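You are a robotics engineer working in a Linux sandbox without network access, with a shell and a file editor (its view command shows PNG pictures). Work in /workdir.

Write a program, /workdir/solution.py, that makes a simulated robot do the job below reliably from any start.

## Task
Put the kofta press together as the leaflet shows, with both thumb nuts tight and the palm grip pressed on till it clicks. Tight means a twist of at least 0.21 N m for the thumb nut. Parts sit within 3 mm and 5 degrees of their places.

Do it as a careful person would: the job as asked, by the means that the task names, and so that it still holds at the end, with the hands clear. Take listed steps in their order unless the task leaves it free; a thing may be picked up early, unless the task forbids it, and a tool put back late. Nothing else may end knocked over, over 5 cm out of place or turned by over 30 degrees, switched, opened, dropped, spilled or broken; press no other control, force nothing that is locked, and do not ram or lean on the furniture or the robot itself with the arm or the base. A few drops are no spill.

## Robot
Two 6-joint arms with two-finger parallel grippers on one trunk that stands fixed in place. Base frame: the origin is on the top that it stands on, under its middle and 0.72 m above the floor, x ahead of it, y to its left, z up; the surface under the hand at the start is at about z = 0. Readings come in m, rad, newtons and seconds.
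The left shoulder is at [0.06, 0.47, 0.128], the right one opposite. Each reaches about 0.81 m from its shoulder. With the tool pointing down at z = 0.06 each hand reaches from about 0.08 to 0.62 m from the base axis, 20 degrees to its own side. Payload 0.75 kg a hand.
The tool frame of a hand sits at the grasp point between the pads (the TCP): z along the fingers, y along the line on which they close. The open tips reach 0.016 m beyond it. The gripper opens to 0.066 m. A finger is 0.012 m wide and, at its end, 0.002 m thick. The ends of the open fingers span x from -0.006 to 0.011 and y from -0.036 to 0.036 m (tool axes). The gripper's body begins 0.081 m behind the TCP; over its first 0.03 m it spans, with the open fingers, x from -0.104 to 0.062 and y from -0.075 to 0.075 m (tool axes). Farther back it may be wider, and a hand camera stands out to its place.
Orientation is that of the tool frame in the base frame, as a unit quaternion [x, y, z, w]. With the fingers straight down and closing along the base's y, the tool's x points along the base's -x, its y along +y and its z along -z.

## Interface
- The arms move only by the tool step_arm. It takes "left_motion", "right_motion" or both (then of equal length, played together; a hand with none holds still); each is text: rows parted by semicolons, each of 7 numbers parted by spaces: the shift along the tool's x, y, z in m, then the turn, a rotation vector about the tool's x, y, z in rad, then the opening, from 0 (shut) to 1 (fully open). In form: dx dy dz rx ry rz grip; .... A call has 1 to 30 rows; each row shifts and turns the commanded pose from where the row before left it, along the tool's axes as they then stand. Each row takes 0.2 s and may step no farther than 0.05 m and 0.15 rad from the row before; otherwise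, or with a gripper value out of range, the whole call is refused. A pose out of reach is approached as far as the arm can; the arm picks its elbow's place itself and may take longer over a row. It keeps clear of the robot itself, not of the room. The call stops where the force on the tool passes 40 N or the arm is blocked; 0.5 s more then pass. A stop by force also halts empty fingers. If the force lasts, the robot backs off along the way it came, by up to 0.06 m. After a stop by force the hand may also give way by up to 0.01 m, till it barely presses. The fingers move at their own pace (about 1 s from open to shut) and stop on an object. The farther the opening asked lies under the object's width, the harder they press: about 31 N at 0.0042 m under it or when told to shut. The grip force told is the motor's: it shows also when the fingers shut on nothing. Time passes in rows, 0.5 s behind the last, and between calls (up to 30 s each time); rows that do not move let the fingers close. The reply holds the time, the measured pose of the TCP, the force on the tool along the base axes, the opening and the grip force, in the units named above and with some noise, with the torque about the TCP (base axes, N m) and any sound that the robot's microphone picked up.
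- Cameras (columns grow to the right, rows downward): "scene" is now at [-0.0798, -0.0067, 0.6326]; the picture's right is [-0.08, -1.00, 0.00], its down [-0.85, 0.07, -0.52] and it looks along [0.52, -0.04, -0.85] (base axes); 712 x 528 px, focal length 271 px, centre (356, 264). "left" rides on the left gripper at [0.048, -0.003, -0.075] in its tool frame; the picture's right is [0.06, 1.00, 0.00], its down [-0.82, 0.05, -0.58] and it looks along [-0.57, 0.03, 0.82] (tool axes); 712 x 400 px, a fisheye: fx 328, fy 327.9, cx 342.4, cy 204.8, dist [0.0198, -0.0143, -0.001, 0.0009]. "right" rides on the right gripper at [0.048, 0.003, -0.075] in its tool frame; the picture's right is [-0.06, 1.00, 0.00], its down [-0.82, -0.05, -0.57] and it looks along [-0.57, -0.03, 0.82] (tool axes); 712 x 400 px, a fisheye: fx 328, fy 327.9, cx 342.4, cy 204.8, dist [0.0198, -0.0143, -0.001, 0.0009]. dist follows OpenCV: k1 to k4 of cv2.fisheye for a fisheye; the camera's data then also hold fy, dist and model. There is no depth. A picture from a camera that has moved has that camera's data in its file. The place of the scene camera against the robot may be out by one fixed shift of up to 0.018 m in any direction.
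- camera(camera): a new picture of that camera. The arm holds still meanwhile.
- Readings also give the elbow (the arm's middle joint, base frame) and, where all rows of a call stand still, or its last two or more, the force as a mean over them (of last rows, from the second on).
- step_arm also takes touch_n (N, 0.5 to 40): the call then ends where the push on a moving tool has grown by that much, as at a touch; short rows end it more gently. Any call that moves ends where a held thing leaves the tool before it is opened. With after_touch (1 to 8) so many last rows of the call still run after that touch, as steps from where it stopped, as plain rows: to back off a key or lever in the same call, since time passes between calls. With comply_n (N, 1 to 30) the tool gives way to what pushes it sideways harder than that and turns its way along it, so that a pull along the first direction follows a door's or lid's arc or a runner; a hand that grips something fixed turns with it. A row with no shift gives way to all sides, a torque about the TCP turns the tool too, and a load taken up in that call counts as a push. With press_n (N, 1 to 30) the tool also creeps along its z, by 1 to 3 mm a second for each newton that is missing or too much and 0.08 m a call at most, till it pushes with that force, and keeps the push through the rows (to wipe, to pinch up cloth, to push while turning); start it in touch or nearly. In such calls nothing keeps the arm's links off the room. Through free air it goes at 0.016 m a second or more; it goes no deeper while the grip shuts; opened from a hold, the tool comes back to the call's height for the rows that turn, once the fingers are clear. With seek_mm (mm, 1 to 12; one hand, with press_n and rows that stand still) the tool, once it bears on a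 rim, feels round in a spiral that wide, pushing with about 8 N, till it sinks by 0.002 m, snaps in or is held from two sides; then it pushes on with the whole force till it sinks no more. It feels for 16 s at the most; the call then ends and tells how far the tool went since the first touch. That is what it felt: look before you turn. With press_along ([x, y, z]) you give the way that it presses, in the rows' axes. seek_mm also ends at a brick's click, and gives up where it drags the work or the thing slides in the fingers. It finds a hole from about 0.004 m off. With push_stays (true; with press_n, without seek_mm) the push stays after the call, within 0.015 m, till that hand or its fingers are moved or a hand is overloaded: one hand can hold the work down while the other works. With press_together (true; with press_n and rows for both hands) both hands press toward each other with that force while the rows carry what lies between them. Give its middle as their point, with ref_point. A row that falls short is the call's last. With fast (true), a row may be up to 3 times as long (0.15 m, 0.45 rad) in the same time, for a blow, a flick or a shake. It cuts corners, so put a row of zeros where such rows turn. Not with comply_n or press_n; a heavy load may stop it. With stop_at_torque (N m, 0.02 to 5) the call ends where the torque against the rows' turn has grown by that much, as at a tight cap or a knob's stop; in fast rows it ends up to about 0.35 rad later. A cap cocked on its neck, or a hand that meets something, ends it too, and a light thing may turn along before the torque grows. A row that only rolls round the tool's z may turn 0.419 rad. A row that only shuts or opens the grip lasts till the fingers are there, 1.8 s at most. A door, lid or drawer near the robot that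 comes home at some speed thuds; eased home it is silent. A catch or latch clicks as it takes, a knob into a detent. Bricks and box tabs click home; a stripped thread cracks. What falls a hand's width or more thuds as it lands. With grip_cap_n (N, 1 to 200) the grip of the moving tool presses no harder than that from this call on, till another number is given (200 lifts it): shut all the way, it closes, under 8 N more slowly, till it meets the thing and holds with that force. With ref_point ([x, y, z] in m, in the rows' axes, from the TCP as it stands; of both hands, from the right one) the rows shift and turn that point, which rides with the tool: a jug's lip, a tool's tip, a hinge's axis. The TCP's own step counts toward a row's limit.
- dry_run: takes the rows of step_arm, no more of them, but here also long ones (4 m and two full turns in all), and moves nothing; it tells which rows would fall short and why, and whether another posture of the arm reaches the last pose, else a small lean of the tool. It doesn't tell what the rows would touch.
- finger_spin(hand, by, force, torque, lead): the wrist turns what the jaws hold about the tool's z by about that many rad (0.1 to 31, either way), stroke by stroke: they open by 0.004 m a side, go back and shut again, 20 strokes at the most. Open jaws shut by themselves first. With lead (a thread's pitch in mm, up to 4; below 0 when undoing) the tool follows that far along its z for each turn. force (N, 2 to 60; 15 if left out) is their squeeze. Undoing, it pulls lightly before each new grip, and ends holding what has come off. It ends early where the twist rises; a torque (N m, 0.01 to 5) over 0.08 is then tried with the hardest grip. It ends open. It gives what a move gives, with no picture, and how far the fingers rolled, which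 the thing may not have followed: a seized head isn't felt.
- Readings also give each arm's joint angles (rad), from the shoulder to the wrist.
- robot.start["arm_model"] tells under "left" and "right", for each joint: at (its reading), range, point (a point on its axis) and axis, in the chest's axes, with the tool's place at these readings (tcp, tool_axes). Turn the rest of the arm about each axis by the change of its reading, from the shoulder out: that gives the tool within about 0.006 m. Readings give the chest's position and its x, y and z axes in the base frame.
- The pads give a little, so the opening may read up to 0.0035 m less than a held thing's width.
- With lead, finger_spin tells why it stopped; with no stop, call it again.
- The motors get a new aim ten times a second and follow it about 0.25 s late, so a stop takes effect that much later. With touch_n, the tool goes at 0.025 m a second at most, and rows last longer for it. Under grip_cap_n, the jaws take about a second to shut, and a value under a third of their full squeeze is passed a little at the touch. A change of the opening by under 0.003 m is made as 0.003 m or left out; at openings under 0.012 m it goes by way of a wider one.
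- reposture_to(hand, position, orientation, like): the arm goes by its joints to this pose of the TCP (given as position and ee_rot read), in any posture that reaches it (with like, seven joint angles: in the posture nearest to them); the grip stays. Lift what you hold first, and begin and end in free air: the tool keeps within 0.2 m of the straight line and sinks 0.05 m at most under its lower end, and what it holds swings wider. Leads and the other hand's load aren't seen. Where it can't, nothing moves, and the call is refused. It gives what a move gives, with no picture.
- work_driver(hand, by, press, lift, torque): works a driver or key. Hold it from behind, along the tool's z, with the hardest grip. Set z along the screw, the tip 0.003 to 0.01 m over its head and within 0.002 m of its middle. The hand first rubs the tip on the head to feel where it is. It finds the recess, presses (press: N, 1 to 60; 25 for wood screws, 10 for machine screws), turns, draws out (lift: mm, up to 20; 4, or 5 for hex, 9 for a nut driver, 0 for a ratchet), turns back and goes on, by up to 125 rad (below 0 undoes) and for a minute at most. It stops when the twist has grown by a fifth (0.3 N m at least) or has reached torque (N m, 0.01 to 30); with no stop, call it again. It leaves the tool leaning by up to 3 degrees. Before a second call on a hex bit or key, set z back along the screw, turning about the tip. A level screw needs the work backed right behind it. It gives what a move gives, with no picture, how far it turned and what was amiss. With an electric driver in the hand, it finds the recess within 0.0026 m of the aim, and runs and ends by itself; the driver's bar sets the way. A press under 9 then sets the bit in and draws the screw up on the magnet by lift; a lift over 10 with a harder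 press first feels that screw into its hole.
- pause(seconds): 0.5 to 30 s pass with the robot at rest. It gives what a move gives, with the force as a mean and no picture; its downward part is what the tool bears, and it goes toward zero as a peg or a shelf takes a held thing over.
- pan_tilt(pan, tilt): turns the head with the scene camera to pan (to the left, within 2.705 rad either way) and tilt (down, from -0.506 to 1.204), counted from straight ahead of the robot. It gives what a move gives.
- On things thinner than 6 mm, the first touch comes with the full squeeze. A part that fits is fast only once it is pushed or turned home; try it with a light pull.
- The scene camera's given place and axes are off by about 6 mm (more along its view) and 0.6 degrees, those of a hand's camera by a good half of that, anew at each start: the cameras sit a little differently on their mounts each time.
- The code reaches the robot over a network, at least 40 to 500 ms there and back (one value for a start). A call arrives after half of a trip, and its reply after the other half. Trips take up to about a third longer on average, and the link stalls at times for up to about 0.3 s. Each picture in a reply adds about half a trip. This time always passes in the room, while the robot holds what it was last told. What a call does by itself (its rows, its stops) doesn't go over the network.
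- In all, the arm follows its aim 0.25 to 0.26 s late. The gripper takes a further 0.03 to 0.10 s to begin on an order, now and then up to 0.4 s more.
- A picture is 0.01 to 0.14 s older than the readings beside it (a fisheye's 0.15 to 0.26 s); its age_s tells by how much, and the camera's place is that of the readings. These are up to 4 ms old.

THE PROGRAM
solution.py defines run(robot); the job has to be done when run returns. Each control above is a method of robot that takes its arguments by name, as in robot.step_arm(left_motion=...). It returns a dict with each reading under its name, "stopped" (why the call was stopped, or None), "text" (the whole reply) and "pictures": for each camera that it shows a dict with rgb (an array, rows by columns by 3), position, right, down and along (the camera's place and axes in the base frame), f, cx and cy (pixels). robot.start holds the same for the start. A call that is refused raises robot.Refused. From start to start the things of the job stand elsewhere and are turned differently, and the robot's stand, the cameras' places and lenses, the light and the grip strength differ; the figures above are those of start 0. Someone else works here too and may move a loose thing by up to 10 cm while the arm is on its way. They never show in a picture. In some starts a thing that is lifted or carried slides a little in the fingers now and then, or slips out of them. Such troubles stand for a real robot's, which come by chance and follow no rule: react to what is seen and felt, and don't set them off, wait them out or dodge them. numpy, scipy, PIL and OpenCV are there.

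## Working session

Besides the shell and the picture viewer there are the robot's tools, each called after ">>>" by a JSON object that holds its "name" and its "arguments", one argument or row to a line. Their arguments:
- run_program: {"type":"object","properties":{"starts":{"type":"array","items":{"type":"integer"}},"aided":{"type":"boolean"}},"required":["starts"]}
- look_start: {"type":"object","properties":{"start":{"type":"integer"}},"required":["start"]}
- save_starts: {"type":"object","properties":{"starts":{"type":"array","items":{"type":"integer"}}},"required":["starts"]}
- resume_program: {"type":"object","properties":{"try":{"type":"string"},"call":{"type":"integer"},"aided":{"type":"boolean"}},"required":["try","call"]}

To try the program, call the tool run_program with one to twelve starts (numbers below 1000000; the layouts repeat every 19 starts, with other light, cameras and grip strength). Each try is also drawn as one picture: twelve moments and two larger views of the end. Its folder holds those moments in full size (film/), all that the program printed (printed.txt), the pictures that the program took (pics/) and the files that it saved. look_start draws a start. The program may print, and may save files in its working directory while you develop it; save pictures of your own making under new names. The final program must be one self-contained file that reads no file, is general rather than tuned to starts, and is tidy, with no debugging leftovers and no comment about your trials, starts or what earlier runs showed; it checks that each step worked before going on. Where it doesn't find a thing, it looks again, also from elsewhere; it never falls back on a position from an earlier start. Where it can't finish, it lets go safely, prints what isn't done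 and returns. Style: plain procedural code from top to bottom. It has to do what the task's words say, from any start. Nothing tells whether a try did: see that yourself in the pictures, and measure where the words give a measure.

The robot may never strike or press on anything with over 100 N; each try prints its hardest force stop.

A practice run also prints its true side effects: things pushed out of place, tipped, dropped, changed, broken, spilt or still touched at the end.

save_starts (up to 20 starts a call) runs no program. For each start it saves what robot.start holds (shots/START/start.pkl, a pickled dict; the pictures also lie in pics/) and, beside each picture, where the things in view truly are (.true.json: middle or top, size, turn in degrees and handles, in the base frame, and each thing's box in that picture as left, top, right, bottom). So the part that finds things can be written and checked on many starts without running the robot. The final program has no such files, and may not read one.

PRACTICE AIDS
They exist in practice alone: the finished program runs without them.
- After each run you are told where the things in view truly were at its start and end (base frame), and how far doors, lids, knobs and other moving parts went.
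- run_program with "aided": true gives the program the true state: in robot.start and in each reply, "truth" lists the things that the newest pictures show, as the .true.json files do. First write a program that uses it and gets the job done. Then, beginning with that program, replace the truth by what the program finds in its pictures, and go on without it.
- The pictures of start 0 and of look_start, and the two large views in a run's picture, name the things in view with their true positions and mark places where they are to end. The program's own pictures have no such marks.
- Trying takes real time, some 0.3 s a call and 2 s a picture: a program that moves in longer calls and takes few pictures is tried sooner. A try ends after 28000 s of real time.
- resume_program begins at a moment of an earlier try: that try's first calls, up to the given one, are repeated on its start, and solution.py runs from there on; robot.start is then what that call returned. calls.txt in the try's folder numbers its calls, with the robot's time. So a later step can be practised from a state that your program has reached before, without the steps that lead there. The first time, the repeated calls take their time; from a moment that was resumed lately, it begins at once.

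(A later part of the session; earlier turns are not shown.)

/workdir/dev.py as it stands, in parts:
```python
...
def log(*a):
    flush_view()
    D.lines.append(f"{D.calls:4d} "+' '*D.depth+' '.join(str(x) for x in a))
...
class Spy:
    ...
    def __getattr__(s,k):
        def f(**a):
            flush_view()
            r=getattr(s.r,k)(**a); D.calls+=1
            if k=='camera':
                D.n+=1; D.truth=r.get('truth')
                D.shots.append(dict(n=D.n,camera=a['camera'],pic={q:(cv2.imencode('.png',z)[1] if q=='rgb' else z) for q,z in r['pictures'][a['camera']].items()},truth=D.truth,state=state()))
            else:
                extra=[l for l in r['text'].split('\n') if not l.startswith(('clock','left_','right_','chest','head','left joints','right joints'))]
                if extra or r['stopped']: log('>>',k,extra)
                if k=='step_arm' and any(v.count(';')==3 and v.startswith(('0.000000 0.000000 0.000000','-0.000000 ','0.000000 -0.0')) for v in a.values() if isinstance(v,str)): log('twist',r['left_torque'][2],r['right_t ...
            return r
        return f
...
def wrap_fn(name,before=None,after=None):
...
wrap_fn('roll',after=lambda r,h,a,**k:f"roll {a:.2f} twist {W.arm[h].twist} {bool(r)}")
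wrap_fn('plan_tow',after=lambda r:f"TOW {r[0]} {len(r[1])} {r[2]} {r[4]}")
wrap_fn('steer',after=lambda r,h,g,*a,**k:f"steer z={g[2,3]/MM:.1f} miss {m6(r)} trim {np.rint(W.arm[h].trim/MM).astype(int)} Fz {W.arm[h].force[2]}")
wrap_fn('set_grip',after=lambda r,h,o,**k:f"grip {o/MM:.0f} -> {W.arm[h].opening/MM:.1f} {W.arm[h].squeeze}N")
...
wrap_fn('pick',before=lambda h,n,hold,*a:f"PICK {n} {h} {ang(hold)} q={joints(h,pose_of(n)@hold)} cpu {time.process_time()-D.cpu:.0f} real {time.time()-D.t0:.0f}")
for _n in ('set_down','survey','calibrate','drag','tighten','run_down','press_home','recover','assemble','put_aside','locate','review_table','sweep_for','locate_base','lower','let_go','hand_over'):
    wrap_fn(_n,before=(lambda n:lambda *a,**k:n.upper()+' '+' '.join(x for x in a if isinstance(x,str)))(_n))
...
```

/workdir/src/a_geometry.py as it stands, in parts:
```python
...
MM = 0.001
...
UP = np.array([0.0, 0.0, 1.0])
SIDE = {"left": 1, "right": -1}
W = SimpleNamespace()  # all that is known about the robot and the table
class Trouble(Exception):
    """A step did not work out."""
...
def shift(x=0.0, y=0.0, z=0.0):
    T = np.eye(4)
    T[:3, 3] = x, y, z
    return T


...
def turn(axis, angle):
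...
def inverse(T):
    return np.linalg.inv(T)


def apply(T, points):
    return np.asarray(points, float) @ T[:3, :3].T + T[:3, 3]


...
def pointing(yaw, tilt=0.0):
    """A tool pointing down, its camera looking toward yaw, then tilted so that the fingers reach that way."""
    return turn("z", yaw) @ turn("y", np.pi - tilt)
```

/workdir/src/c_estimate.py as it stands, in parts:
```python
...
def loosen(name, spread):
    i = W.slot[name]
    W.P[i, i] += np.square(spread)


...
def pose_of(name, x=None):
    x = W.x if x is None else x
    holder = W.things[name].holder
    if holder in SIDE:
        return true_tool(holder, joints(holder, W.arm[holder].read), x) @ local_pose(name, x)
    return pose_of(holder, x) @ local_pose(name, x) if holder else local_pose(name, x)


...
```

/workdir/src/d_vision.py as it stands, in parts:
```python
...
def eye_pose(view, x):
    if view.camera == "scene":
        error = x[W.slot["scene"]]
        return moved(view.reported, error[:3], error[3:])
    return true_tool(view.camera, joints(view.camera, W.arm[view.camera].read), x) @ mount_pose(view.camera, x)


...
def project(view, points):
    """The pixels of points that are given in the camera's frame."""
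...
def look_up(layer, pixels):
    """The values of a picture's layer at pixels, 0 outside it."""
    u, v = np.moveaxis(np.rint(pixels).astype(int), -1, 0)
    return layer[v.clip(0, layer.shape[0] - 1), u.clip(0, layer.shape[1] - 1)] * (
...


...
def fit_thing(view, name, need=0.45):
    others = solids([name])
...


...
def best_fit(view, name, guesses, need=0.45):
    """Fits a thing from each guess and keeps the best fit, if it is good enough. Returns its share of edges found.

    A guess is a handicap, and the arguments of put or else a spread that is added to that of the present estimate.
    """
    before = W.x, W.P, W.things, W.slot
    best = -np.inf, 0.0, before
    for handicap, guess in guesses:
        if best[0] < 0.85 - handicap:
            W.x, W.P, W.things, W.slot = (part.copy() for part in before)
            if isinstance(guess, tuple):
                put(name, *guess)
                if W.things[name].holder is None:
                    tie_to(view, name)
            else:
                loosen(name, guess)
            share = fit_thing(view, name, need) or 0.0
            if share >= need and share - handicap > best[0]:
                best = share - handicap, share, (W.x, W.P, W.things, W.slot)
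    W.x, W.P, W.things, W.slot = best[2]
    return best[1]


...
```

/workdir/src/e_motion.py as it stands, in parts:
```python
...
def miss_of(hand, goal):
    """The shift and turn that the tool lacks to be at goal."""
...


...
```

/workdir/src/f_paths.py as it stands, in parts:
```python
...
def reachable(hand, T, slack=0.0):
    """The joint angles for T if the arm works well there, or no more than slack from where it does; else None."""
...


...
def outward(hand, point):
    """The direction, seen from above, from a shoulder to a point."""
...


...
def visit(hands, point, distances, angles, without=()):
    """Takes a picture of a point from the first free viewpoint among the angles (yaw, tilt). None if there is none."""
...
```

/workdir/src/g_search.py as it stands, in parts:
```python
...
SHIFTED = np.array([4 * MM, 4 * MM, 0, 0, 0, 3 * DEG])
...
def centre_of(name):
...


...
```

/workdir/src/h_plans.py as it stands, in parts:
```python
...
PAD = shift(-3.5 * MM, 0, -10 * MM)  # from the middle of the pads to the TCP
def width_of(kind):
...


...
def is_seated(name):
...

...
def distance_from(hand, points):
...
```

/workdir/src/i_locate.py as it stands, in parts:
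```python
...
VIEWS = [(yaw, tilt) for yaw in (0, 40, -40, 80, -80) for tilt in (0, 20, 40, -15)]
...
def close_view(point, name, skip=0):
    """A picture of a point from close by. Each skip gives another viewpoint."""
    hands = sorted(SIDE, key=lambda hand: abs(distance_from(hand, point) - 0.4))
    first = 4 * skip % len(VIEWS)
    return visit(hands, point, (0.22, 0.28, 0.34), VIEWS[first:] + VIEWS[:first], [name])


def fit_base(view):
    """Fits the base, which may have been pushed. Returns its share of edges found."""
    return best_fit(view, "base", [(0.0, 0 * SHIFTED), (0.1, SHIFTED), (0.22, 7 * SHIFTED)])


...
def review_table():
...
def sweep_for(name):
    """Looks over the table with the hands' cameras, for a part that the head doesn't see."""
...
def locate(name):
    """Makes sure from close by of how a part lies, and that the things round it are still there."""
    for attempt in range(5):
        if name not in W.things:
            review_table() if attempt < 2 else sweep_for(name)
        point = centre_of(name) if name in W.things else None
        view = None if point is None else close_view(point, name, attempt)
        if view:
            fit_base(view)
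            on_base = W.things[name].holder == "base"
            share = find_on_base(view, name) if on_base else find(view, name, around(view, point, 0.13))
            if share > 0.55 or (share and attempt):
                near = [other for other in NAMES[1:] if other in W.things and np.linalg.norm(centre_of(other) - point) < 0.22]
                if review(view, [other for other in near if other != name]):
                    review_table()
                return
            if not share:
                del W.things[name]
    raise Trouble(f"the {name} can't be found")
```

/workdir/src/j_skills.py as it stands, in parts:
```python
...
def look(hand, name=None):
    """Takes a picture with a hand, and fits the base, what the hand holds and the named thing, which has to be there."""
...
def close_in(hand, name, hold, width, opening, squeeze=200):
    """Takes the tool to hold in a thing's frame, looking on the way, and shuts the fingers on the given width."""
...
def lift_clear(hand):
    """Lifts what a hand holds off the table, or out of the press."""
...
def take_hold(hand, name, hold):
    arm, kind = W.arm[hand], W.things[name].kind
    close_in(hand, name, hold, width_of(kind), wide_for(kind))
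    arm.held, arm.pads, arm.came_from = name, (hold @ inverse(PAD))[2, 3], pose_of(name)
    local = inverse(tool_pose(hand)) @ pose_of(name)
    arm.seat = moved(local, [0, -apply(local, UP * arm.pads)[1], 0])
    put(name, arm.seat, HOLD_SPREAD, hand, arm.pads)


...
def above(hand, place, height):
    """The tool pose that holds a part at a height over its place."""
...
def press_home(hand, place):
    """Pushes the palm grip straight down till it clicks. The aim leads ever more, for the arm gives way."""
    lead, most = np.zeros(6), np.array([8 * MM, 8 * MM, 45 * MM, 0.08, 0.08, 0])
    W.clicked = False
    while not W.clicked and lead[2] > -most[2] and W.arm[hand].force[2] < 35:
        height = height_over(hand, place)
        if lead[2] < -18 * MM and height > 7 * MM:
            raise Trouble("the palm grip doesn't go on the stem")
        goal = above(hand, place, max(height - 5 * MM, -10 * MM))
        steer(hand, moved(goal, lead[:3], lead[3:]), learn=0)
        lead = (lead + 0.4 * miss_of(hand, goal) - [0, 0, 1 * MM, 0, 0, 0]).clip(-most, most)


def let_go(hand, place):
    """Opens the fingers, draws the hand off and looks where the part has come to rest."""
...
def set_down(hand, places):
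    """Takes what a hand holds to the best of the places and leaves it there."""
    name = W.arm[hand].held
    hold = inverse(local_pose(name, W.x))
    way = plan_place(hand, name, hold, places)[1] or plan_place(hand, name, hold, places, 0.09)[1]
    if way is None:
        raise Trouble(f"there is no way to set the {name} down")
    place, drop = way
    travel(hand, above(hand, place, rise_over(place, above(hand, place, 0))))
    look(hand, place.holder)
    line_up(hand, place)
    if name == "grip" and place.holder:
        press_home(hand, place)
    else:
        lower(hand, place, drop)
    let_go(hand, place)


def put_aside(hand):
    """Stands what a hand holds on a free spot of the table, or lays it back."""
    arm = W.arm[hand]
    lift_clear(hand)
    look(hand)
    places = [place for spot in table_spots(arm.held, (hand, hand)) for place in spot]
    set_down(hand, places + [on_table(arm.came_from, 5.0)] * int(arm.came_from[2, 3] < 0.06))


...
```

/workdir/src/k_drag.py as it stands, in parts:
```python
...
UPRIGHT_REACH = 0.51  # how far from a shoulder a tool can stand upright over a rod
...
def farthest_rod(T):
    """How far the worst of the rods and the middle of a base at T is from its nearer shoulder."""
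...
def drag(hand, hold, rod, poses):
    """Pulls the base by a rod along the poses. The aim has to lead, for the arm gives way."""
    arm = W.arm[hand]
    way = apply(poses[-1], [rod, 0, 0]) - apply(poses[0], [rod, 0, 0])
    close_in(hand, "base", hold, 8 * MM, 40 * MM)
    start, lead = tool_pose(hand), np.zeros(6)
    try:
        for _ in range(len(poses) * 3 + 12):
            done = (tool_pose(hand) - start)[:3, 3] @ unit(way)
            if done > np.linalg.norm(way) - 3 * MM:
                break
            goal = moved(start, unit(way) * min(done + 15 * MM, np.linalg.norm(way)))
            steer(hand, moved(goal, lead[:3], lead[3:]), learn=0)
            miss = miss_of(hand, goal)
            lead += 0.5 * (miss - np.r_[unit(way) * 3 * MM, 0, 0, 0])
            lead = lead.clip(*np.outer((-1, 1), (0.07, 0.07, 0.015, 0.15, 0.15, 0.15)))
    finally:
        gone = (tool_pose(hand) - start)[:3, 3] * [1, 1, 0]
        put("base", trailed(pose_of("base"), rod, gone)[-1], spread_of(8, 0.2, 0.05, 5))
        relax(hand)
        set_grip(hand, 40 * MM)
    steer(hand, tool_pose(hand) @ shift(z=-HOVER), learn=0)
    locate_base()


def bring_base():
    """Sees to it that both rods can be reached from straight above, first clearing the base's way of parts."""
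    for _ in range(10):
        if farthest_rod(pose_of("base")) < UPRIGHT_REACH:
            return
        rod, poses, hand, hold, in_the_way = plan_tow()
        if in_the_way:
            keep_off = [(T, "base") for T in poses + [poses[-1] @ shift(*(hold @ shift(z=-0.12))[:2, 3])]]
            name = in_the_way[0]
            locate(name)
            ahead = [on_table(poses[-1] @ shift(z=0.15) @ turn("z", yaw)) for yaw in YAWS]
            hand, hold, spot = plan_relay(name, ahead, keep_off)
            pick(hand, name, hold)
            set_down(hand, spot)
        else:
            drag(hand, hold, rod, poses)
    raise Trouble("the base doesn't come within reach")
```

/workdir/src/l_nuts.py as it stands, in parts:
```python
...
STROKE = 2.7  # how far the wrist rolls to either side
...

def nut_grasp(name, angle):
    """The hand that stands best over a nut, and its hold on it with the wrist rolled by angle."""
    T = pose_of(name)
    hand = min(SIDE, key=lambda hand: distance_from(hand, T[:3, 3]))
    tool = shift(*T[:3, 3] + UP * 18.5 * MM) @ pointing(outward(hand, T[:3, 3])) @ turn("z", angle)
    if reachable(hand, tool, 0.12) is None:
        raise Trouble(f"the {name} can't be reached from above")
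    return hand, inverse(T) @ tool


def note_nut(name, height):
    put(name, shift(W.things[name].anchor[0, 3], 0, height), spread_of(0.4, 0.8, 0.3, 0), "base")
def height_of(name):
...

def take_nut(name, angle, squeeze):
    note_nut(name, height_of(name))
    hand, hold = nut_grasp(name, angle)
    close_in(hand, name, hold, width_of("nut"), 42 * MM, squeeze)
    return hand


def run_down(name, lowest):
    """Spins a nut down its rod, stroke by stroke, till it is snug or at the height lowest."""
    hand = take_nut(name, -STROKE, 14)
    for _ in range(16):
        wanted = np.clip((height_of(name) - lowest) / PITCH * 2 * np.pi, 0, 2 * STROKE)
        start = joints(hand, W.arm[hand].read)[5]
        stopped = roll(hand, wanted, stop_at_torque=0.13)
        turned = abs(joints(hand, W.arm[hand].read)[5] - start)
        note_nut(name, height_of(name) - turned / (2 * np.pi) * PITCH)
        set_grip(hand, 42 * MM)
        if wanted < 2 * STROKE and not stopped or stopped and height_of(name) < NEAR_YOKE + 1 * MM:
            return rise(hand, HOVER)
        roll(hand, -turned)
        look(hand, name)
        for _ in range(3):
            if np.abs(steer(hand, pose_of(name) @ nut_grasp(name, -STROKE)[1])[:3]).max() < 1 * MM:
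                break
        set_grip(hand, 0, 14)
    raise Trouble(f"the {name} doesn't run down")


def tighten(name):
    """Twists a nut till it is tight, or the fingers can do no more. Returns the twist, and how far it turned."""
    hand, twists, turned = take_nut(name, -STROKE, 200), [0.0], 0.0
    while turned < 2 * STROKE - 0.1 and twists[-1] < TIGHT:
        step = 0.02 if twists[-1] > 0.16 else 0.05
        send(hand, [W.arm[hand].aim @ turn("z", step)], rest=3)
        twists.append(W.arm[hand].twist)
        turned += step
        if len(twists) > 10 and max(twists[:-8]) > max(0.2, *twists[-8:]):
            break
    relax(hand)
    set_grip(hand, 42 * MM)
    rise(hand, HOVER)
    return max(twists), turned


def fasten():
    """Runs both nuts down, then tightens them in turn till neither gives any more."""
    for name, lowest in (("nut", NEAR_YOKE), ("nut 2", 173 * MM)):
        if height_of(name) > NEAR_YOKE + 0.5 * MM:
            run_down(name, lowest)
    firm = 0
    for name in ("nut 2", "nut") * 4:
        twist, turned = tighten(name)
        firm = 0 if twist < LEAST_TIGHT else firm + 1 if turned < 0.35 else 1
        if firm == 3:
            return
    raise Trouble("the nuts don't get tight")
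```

```bash
cd /workdir; cat > ed.py <<'E'
def edit(p,*pairs):
    s=open(p).read()
    for a,b in pairs:
        assert a in s,(p,a[:70])
        s=s.replace(a,b)
    open(p,'w').write(s)
E
python - <<'E'
from ed import edit
edit('src/d_vision.py',('''            share = fit_thing(view, name, need) or 0.0
            if share >= need and share - handicap > best[0]:
''','''            share = fit_thing(view, name, need) or 0.0
            if share - handicap > max(best[0], need):
'''))
edit('src/i_locate.py',
('''    return visit(hands, point, (0.22, 0.28, 0.34), VIEWS[first:] + VIEWS[:first], [name])
''','''    viewpoints = hands, point, (0.22, 0.28, 0.34), VIEWS[first:] + VIEWS[:first]
    return visit(*viewpoints, [name]) or visit(*viewpoints, W.things)
'''),
('''    return best_fit(view, "base", [(0.0, 0 * SHIFTED), (0.1, SHIFTED), (0.22, 7 * SHIFTED)])
''','''    in_view = look_up(view.lit, project(view, apply(inverse(eye_pose(view, W.x)), centre_of("base"))))
    return best_fit(view, "base", [(0.0, 0 * SHIFTED)] + [(0.1, SHIFTED), (0.22, 7 * SHIFTED)] * int(in_view))
'''),
('''    for attempt in range(5):
        if name not in W.things:
            review_table() if attempt < 2 else sweep_for(name)
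''','''    for attempt in range(4):
        if name not in W.things:
            sweep_for(name) if attempt == 2 else review_table()
'''),
("if share > 0.55 or (share and attempt):","if share > 0.55 or (share and attempt == 3):"),
("            if not share:\n                del","            if attempt or not share:\n                del"))
edit('src/j_skills.py',
('''arm.held, arm.pads, arm.came_from = name, (hold @ inverse(PAD))[2, 3], pose_of(name)''','''arm.held, arm.pads, arm.came_from, arm.place = name, (hold @ inverse(PAD))[2, 3], pose_of(name), None'''),
('''    place, drop = way
''','''    place, drop = way
    W.arm[hand].place = place
    loosen("base", SHIFTED / 6)
'''),
('''    arm = W.arm[hand]
    lift_clear(hand)
    look(hand)
    places =''','''    arm = W.arm[hand]
    if arm.place and np.linalg.norm(miss_of(hand, above(hand, arm.place, 0))[:3]) < 4 * MM:
        return let_go(hand, arm.place)
    lift_clear(hand)
    look(hand)
    places ='''),
('"""Stands what a hand holds on a free spot of the table, or lays it back."""','"""Stands what a hand holds on a free spot of the table, or lays it back, unless it has got to its place."""'),
('''            press_home''','''            press_home''') if 0 else ('    W.clicked = False\n','    W.clicked = False\n'))
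edit('src/l_nuts.py',
('''    close_in(hand, name, hold, width_of("nut"), 42 * MM, squeeze)
    return hand
''','''    close_in(hand, name, hold, width_of("nut"), 42 * MM, squeeze)
    return hand, hold
'''),
("    hand = take_nut(name, -STROKE, 14)","    hand, hold = take_nut(name, 14)"),
("pose_of(name) @ nut_grasp(name, -STROKE)[1])","pose_of(name) @ hold)"),
("take_nut(name, -STROKE, 200), [0.0]","take_nut(name, 200)[0], [0.0]"),
('''def nut_grasp(name, angle):
    """The hand that stands best over a nut, and its hold on it with the wrist rolled by angle."""
    T = pose_of(name)
    hand = min(SIDE, key=lambda hand: distance_from(hand, T[:3, 3]))
    tool = shift(*T[:3, 3] + UP * 18.5 * MM) @ pointing(outward(hand, T[:3, 3])) @ turn("z", angle)
    if reachable(hand, tool, 0.12) is None:
        raise Trouble(f"the {name} can't be reached from above")
    return hand, inverse(T) @ tool


''',''),
('''def take_nut(name, angle, squeeze):
    note_nut(name, height_of(name))
    hand, hold = nut_grasp(name, angle)
''','''def take_nut(name, squeeze):
    """Takes a nut on its rod from straight above, with the wrist rolled back. Returns the hand and its hold."""
    note_nut(name, height_of(name))
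    spot = pose_of(name)[:3, 3] + UP * 18.5 * MM
    hand = min(SIDE, key=lambda hand: distance_from(hand, spot))
    hold = inverse(pose_of(name)) @ shift(*spot) @ pointing(outward(hand, spot)) @ turn("z", -STROKE)
'''),
('''    for name, lowest in (("nut"''','''    bring_base()
    for name, lowest in (("nut"'''))
edit('src/k_drag.py',('''        if farthest_rod(pose_of("base")) < UPRIGHT_REACH:''','''        if farthest_rod(pose_of("base")) < UPRIGHT_REACH + (0.025 if is_seated("cup") else 0):'''))
edit('dev.py',('''
                if k=='step_arm' and any(v.count(';')==3 and v.startswith(('0.000000 0.000000 0.000000','-0.000000 ','0.000000 -0.0')) for v in a.values() if isinstance(v,str)): log('twist',r['left_torque'][2],r['right_torque'][2])''',''),
("wrap_fn('plan_tow'","wrap_fn('send',after=lambda r,h,a,*x,**k:f\"twist {W.arm[h].twist} F {W.arm[h].force} {W.arm[h].opening/MM:.1f}\" if k.get('rest')==3 else '')\nwrap_fn('plan_tow'"),
("Fz {W.arm[h].force[2]}","F {np.rint(W.arm[h].force).astype(int)}"))
E
wc -l src/*.py | tail -15; python build.py; cat > und.py <<'E'
"""undefined names / unused globals check"""
import ast,builtins,sys,glob,symtable
src=''.join(open(f).read() for f in sorted(glob.glob('/workdir/src/[a-z]_*.py')))
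t=symtable.symtable(src,'s','exec'); defined={s.get_name() for s in t.get_symbols() if s.is_assigned() or s.is_imported() or s.is_namespace()}
used=set()
def walk(t):
    for s in t.get_symbols():
        if s.is_referenced() and (s.is_global() or t.get_type()=='module'): used.add(s.get_name())
    for c in t.get_children(): walk(c)
walk(t)
print('undefined',sorted(used-defined-set(dir(builtins)))); print('unused',sorted(defined-used)); print('long',[i+1 for i,l in enumerate(src.split('\n')) if len(l)>125])
E
python und.py
```

```text
   94 src/a_geometry.py
  143 src/b_shapes.py
  133 src/c_estimate.py
  318 src/d_vision.py
  108 src/e_motion.py
  181 src/f_paths.py
  197 src/g_search.py
  171 src/h_plans.py
   95 src/i_locate.py
  231 src/j_skills.py
  110 src/k_drag.py
   78 src/l_nuts.py
   96 src/m_job.py
 1955 total
2053 lines
undefined []
unused ['run']
long [1250, 1277, 1310, 1408, 1434]
```

```bash
cd /workdir && ls && wc -l src/*.py dev.py solution.py && cat src/m_job.py
```

```text
__pycache__
a.txt
b.txt
build.py
dev.py
ed.py
explore1.py
explore2.py
f13.sh
f9.sh
lg.sh
lib.py
meas.py
old
pics
resume.py
runs
sh.py
shots
solution.py
src
start0
t1.py
t10.py
t11.py
t12.py
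t13.py
t2.py
t3.py
t4.py
t5.py
t6.py
t7.py
t8.py
t9.py
und.py
v
vis.py
x1.py
x2.py
xb.py
    94 src/a_geometry.py
   143 src/b_shapes.py
   133 src/c_estimate.py
   318 src/d_vision.py
   108 src/e_motion.py
   181 src/f_paths.py
   197 src/g_search.py
   171 src/h_plans.py
    95 src/i_locate.py
   231 src/j_skills.py
   110 src/k_drag.py
    78 src/l_nuts.py
    96 src/m_job.py
    97 dev.py
  2052 solution.py
  4104 total


# ---------------------------------------------------------------- the job

def calibrate(hand):
    """Learns the errors of an arm by looking at the base and the things round it from several sides."""
    seen = 0
    for yaw, tilt in ((0, 10), (45, 10), (-45, 10), (0, 35)):
        view = visit([hand], pose_of("base")[:3, 3] + UP * 0.05, (0.34, 0.4, 0.46),
                     [(yaw, tilt + more) for more in (0, 10, 20)], W.things)
        if view:
            fit_fingers(view)
            if (fit_thing(view, "base", 0.55) or 0) >= 0.55:
                fit_near_things(view)
                seen += 1
    if seen < 2:
        raise Trouble(f"the {hand} hand doesn't see the base")


def survey():
    """Finds all things with the head, calibrates the arms on them, and checks each part from close by."""
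    start_estimate()
    note(W.robot.pan_tilt(pan=0.0, tilt=1.0))
    view = scene_view()
    W.table = table_top(view)
    find_leaflet(view)
    clearest = find(view, "base")
    if clearest < 0.55:
        raise Trouble("the base can't be found")
    review(view, NAMES[1:])
    W.unknown_height = 0.085 if "piston" in W.things else 0.135
    for hand in SIDE:
        calibrate(hand)
    if (fit_thing(scene_view(), "base") or 0) < clearest - 0.2:
        raise Trouble("the base was moved")
    for name in sorted(PARTS, key=lambda name: centre_of(name)[1] if name in W.things else 1.0):
        locate(name)
    W.unknown_height = 0.0


def assemble(name):
    """Brings a part to its place: by way of the table, if no one grasp serves for taking and fitting it."""
    for _ in range(5):
        bring_base()
        if not is_seated(name):
            locate(name)
        if is_seated(name):
            return
        places, kind = places_on_base(name), W.things[name].kind
        plan = plan_carry(name, places)
        if not plan and kind in ("sleeve", "barrel") and lean(pose_of(name)) > 1:  # both ends are alike
            put(name, pose_of(name) @ shift(*2 * middle_of(kind)) @ turn("y", np.pi), spread_of(2, 0.3, 0.1, 2))
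            plan = plan_carry(name, places)
        hand, hold, places = (*plan[1:], places) if plan else plan_relay(name, places)
        pick(hand, name, hold)
        set_down(hand, places)
    raise Trouble(f"the {name} isn't in its place")


def click_grip():
    """Presses the palm grip once more if it went on without a click."""
    assemble("grip")
    if not W.clicked:
        places = places_on_base("grip")
        plan = plan_carry("grip", places)
        if plan:
            take_hold(plan[1], "grip", plan[2])
            place = min(places, key=lambda place: np.linalg.norm(rotation_between(goal_of(place), pose_of("grip"))))
            press_home(plan[1], place)
            let_go(plan[1], place)
    if not W.clicked:
        raise Trouble("the palm grip hasn't clicked")


def succeeds(step, *arguments, tries=6):
    """Tries a step several times, getting clear in between."""
    for _ in range(tries):
        try:
            step(*arguments)
            return True
        except (Trouble, W.robot.Refused) as trouble:
            print(f"Trouble: {trouble}")
            if step is not recover:
                succeeds(recover, tries=3)
    return False


def run(robot):
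    begin(robot)
    steps = [("finding the parts", survey)] + [(f"fitting the {name}", assemble, name) for name in PARTS[:-1]]
    steps += [("tightening the nuts", fasten), ("pressing on the palm grip", click_grip)]
    while steps and succeeds(*steps[0][1:]):
        del steps[0]
    for hand in SIDE:
        succeeds(park, hand, tries=2)
    print("Not done: " + ", ".join(step[0] for step in steps) if steps else "The press is assembled.")
```

```bash
cd /workdir && cat src/j_skills.py src/l_nuts.py
```

```text
# ---------------------------------------------------------------- picking and setting down

HOLD_SPREAD = np.array([1 * MM, 0.4 * MM, 1 * MM, 0.7 * DEG, 0.8 * DEG, 1.5 * DEG])
SLID_SPREAD = np.array([3 * MM, 0.5 * MM, 4 * MM, 2 * DEG, 6 * DEG, 3 * DEG])


def check_hold(hand):
    arm = W.arm[hand]
    if abs(arm.opening - width_of(W.things[arm.held].kind)) > 6 * MM:
        raise Trouble(f"the {arm.held} has left the fingers")


def fit_held(view):
    """Measures afresh how a part sits in the fingers, in which it may have slid."""
    arm = W.arm[view.camera]
    check_hold(view.camera)
    best_fit(view, arm.held, [(handicap, (arm.seat, spread, view.camera, arm.pads)) for handicap, spread in (
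        (0.0, HOLD_SPREAD), (0.08, SLID_SPREAD), (0.2, 2.5 * SLID_SPREAD))])
    if np.abs(W.x[W.slot[arm.held]] / HOLD_SPREAD).max() > 2.5:
        arm.seat = local_pose(arm.held, W.x)


def look(hand, name=None):
    """Takes a picture with a hand, and fits the base, what the hand holds and the named thing, which has to be there."""
    view, before = picture(hand), pose_of("base")
    if W.arm[hand].held:
        fit_held(view)
    share = fit_base(view)
    if name not in (None, "base"):
        share = best_fit(view, name, [(0.0, 0 * SHIFTED), (0.1, SHIFTED)])
    if name and not share:
        raise Trouble(f"the {name} is not where it was")
    if np.abs(pose_of("base") - before)[:3].dot([ROD_X, 0, 0, 1]).max() > 15 * MM:
        raise Trouble("the base has moved")


def close_in(hand, name, hold, width, opening, squeeze=200):
    """Takes the tool to hold in a thing's frame, looking on the way, and shuts the fingers on the given width."""
    arm = W.arm[hand]
    park(other_hand(hand))
    arm.grip = FULL_OPENING

    def grasp(back=0.0):
        return pose_of(name) @ hold @ shift(z=-back)

    travel(hand, grasp(HOVER))
    loosen(name, spread_of(1.5, 0, 0, 1))
    look(hand, name)
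    arm.grip = opening
    for back in (25 * MM, 18 * MM):
        steer(hand, grasp(back))
    look(hand, name)
    for back in (14, 12, 11, 10, 9.5):
        miss = steer(hand, grasp(back * MM))
        if abs(miss[:3] @ grasp()[:3, 1]) < 0.2 * (opening - width):
            break
    for back in (4 * MM, 0):
        steer(hand, grasp(back))
    set_grip(hand, 0, squeeze)
    if abs(arm.opening - width + 1.5 * MM) > 4 * MM:
        raise Trouble(f"the {name} is not between the fingers")


def rise(hand, way):
    """Lifts the tool straight up, as far as the arm reaches."""
    start = tool_pose(hand)
    for up in np.linspace(0, way, int(way / 0.05) + 2)[1:]:
        if reachable(hand, moved(start, UP * up), 0.12) is not None:
            steer(hand, moved(start, UP * up), pace=0.015, learn=0)


def lift_clear(hand):
    """Lifts what a hand holds off the table, or out of the press."""
    T = pose_of(W.arm[hand].held)
    spot = apply(inverse(pose_of("base")), T[:3, 3])
    in_press = abs(spot[0]) < ROD_X + 0.015 and abs(spot[1]) < 0.015
    rise(hand, max(0.01, PLACES[W.things[W.arm[hand].held].kind][1][0] * MM + 0.02 - T[2, 3]) if in_press else LIFT)


def take_hold(hand, name, hold):
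    arm, kind = W.arm[hand], W.things[name].kind
    close_in(hand, name, hold, width_of(kind), wide_for(kind))
    arm.held, arm.pads, arm.came_from, arm.place = name, (hold @ inverse(PAD))[2, 3], pose_of(name), None
    local = inverse(tool_pose(hand)) @ pose_of(name)
    arm.seat = moved(local, [0, -apply(local, UP * arm.pads)[1], 0])
    put(name, arm.seat, HOLD_SPREAD, hand, arm.pads)


def pick(hand, name, hold):
    take_hold(hand, name, hold)
    lift_clear(hand)
    look(hand)


def above(hand, place, height):
    """The tool pose that holds a part at a height over its place."""
    return moved(goal_of(place) @ inverse(local_pose(W.arm[hand].held, W.x)), UP * height)


def height_over(hand, place):
    return -miss_of(hand, above(hand, place, 0))[2]


def line_up(hand, place):
    """Brings a part to just above the first opening on its way."""
    entry = place.entries[0]
    for height in [*np.arange(height_over(hand, place), entry + 12 * MM, -0.04)[1:], entry + 12 * MM, entry + 8 * MM]:
        steer(hand, above(hand, place, height))
    look(hand, place.holder)
    for height in (6, 5, 4, 3.5, 3, 2.5, 2):
        if np.hypot(*steer(hand, above(hand, place, entry + height * MM))[:2]) < 0.7 * MM:
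            break
    if place.holder:
        look(hand, place.holder)


def lower(hand, place, drop):
    """Lowers a part to drop above its place. Where it snags, it is eased and then felt in."""
    height, entry, snags = place.entries[0], place.entries[0], 0
    while height > drop - 1 * MM:
        near = any(-8 * MM < height - edge < 12 * MM for edge in place.entries)
        height = max(drop - 1.5 * MM, height - (4 * MM if near else 12 * MM))
        miss = steer(hand, above(hand, place, height), learn=0 if near or snags or height < drop else 0.3)
        if miss[2] < -6 * MM and place.holder:
            snags += 1
            steer(hand, above(hand, place, height - miss[2] + 2 * MM), learn=0)
            look(hand)
            height = height_over(hand, place)
            is_guided = height < entry - 4 * MM
            if snags == 1 and is_guided:
                set_grip(hand, 0, 5)
            elif snags == 1:
                line_up(hand, place)
            elif snags == 2:
                send(hand, [], rest=3, press_n=6, seek_mm=3, press_along=list(-W.arm[hand].aim[2, :3]))
                W.arm[hand].aim = W.arm[hand].read
                look(hand)
                height = height_over(hand, place)
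            elif is_guided:
                return
            else:
                raise Trouble(f"the {W.arm[hand].held} doesn't go in")


def press_home(hand, place):
    """Pushes the palm grip straight down till it clicks. The aim leads ever more, for the arm gives way."""
    lead, most = np.zeros(6), np.array([8 * MM, 8 * MM, 45 * MM, 0.08, 0.08, 0])
    W.clicked = False
    while not W.clicked and lead[2] > -most[2] and W.arm[hand].force[2] < 35:
        height = height_over(hand, place)
        if lead[2] < -18 * MM and height > 7 * MM:
            raise Trouble("the palm grip doesn't go on the stem")
        goal = above(hand, place, max(height - 5 * MM, -10 * MM))
        steer(hand, moved(goal, lead[:3], lead[3:]), learn=0)
        lead = (lead + 0.4 * miss_of(hand, goal) - [0, 0, 1 * MM, 0, 0, 0]).clip(-most, most)


def let_go(hand, place):
    """Opens the fingers, draws the hand off and looks where the part has come to rest."""
    arm = W.arm[hand]
    name, kind = arm.held, W.things[arm.held].kind
    relax(hand)
    look(hand)
    height, clear = height_over(hand, place), rise_over(place, above(hand, place, 0))
    set_grip(hand, wide_for(kind))
    put(name, place.pose, spread_of(1.5, 1, 1, 1), place.holder, arm.pads)
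    arm.held = None
    rise(hand, 0.03)
    view = picture(hand)
    fit_base(view)
    if not place.holder:
        fit_thing(view, name)
    elif not find_on_base(view, name, height, 0.5) and height > 2.5 * MM:
        put(name, moved(place.pose, UP * max(height, 4 * MM)), spread_of(1.5, 3, 2, 1), place.holder, arm.pads)
    rise(hand, max(0.005, clear - height - 0.03))


def set_down(hand, places):
    """Takes what a hand holds to the best of the places and leaves it there."""
    name = W.arm[hand].held
    hold = inverse(local_pose(name, W.x))
    way = plan_place(hand, name, hold, places)[1] or plan_place(hand, name, hold, places, 0.09)[1]
    if way is None:
        raise Trouble(f"there is no way to set the {name} down")
    place, drop = way
    W.arm[hand].place = place
    loosen("base", SHIFTED / 6)
    travel(hand, above(hand, place, rise_over(place, above(hand, place, 0))))
    look(hand, place.holder)
    line_up(hand, place)
    if name == "grip" and place.holder:
        press_home(hand, place)
    else:
        lower(hand, place, drop)
    let_go(hand, place)


def put_aside(hand):
    """Stands what a hand holds on a free spot of the table, or lays it back, unless it has got to its place."""
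    arm = W.arm[hand]
    if arm.place and np.linalg.norm(miss_of(hand, above(hand, arm.place, 0))[:3]) < 4 * MM:
        return let_go(hand, arm.place)
    lift_clear(hand)
    look(hand)
    places = [place for spot in table_spots(arm.held, (hand, hand)) for place in spot]
    set_down(hand, places + [on_table(arm.came_from, 5.0)] * int(arm.came_from[2, 3] < 0.06))


def recover():
    """Gets both hands empty and clear after a step has gone wrong, and looks what has changed."""
    slipped = []
    for hand, arm in W.arm.items():
        relax(hand)
        if arm.held:
            set_grip(hand, 0)
            if abs(arm.opening - width_of(W.things[arm.held].kind)) < 6 * MM:
                put_aside(hand)
                continue
            slipped.append(arm.held)
            del W.things[arm.held]
            arm.held = None
        if arm.grip == 0:
            set_grip(hand, min(FULL_OPENING, arm.opening + 12 * MM))
        if tool_pose(hand)[2, 3] < 0.26:
            rise(hand, 0.04)
    for name in slipped:
        find_on_base(locate_base(), name)
    if "base" in W.things:
        review_table()


# ---------------------------------------------------------------- the thumb nuts

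PITCH = 1.25 * MM
STROKE = 2.7  # how far the wrist rolls to either side
NEAR_YOKE = 177.8 * MM  # the first nut waits here, for alone it would rock the yoke
TIGHT, LEAST_TIGHT = 0.4, 0.31  # twists as read, with the wrist's friction in them


def note_nut(name, height):
    put(name, shift(W.things[name].anchor[0, 3], 0, height), spread_of(0.4, 0.8, 0.3, 0), "base")


def height_of(name):
    return local_pose(name, W.x)[2, 3]


def take_nut(name, squeeze):
    """Takes a nut on its rod from straight above, with the wrist rolled back. Returns the hand and its hold."""
    note_nut(name, height_of(name))
    spot = pose_of(name)[:3, 3] + UP * 18.5 * MM
    hand = min(SIDE, key=lambda hand: distance_from(hand, spot))
    hold = inverse(pose_of(name)) @ shift(*spot) @ pointing(outward(hand, spot)) @ turn("z", -STROKE)
    close_in(hand, name, hold, width_of("nut"), 42 * MM, squeeze)
    return hand, hold


def run_down(name, lowest):
    """Spins a nut down its rod, stroke by stroke, till it is snug or at the height lowest."""
    hand, hold = take_nut(name, 14)
    for _ in range(16):
        wanted = np.clip((height_of(name) - lowest) / PITCH * 2 * np.pi, 0, 2 * STROKE)
        start = joints(hand, W.arm[hand].read)[5]
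        stopped = roll(hand, wanted, stop_at_torque=0.13)
        turned = abs(joints(hand, W.arm[hand].read)[5] - start)
        note_nut(name, height_of(name) - turned / (2 * np.pi) * PITCH)
        set_grip(hand, 42 * MM)
        if wanted < 2 * STROKE and not stopped or stopped and height_of(name) < NEAR_YOKE + 1 * MM:
            return rise(hand, HOVER)
        roll(hand, -turned)
        look(hand, name)
        for _ in range(3):
            if np.abs(steer(hand, pose_of(name) @ hold)[:3]).max() < 1 * MM:
                break
        set_grip(hand, 0, 14)
    raise Trouble(f"the {name} doesn't run down")


def tighten(name):
    """Twists a nut till it is tight, or the fingers can do no more. Returns the twist, and how far it turned."""
    hand, twists, turned = take_nut(name, 200)[0], [0.0], 0.0
    while turned < 2 * STROKE - 0.1 and twists[-1] < TIGHT:
        step = 0.02 if twists[-1] > 0.16 else 0.05
        send(hand, [W.arm[hand].aim @ turn("z", step)], rest=3)
        twists.append(W.arm[hand].twist)
        turned += step
        if len(twists) > 10 and max(twists[:-8]) > max(0.2, *twists[-8:]):
            break
    relax(hand)
    set_grip(hand, 42 * MM)
    rise(hand, HOVER)
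    return max(twists), turned


def fasten():
    """Runs both nuts down, then tightens them in turn till neither gives any more."""
    bring_base()
    for name, lowest in (("nut", NEAR_YOKE), ("nut 2", 173 * MM)):
        if height_of(name) > NEAR_YOKE + 0.5 * MM:
            run_down(name, lowest)
    firm = 0
    for name in ("nut 2", "nut") * 4:
        twist, turned = tighten(name)
        firm = 0 if twist < LEAST_TIGHT else firm + 1 if turned < 0.35 else 1
        if firm == 3:
            return
    raise Trouble("the nuts don't get tight")
```

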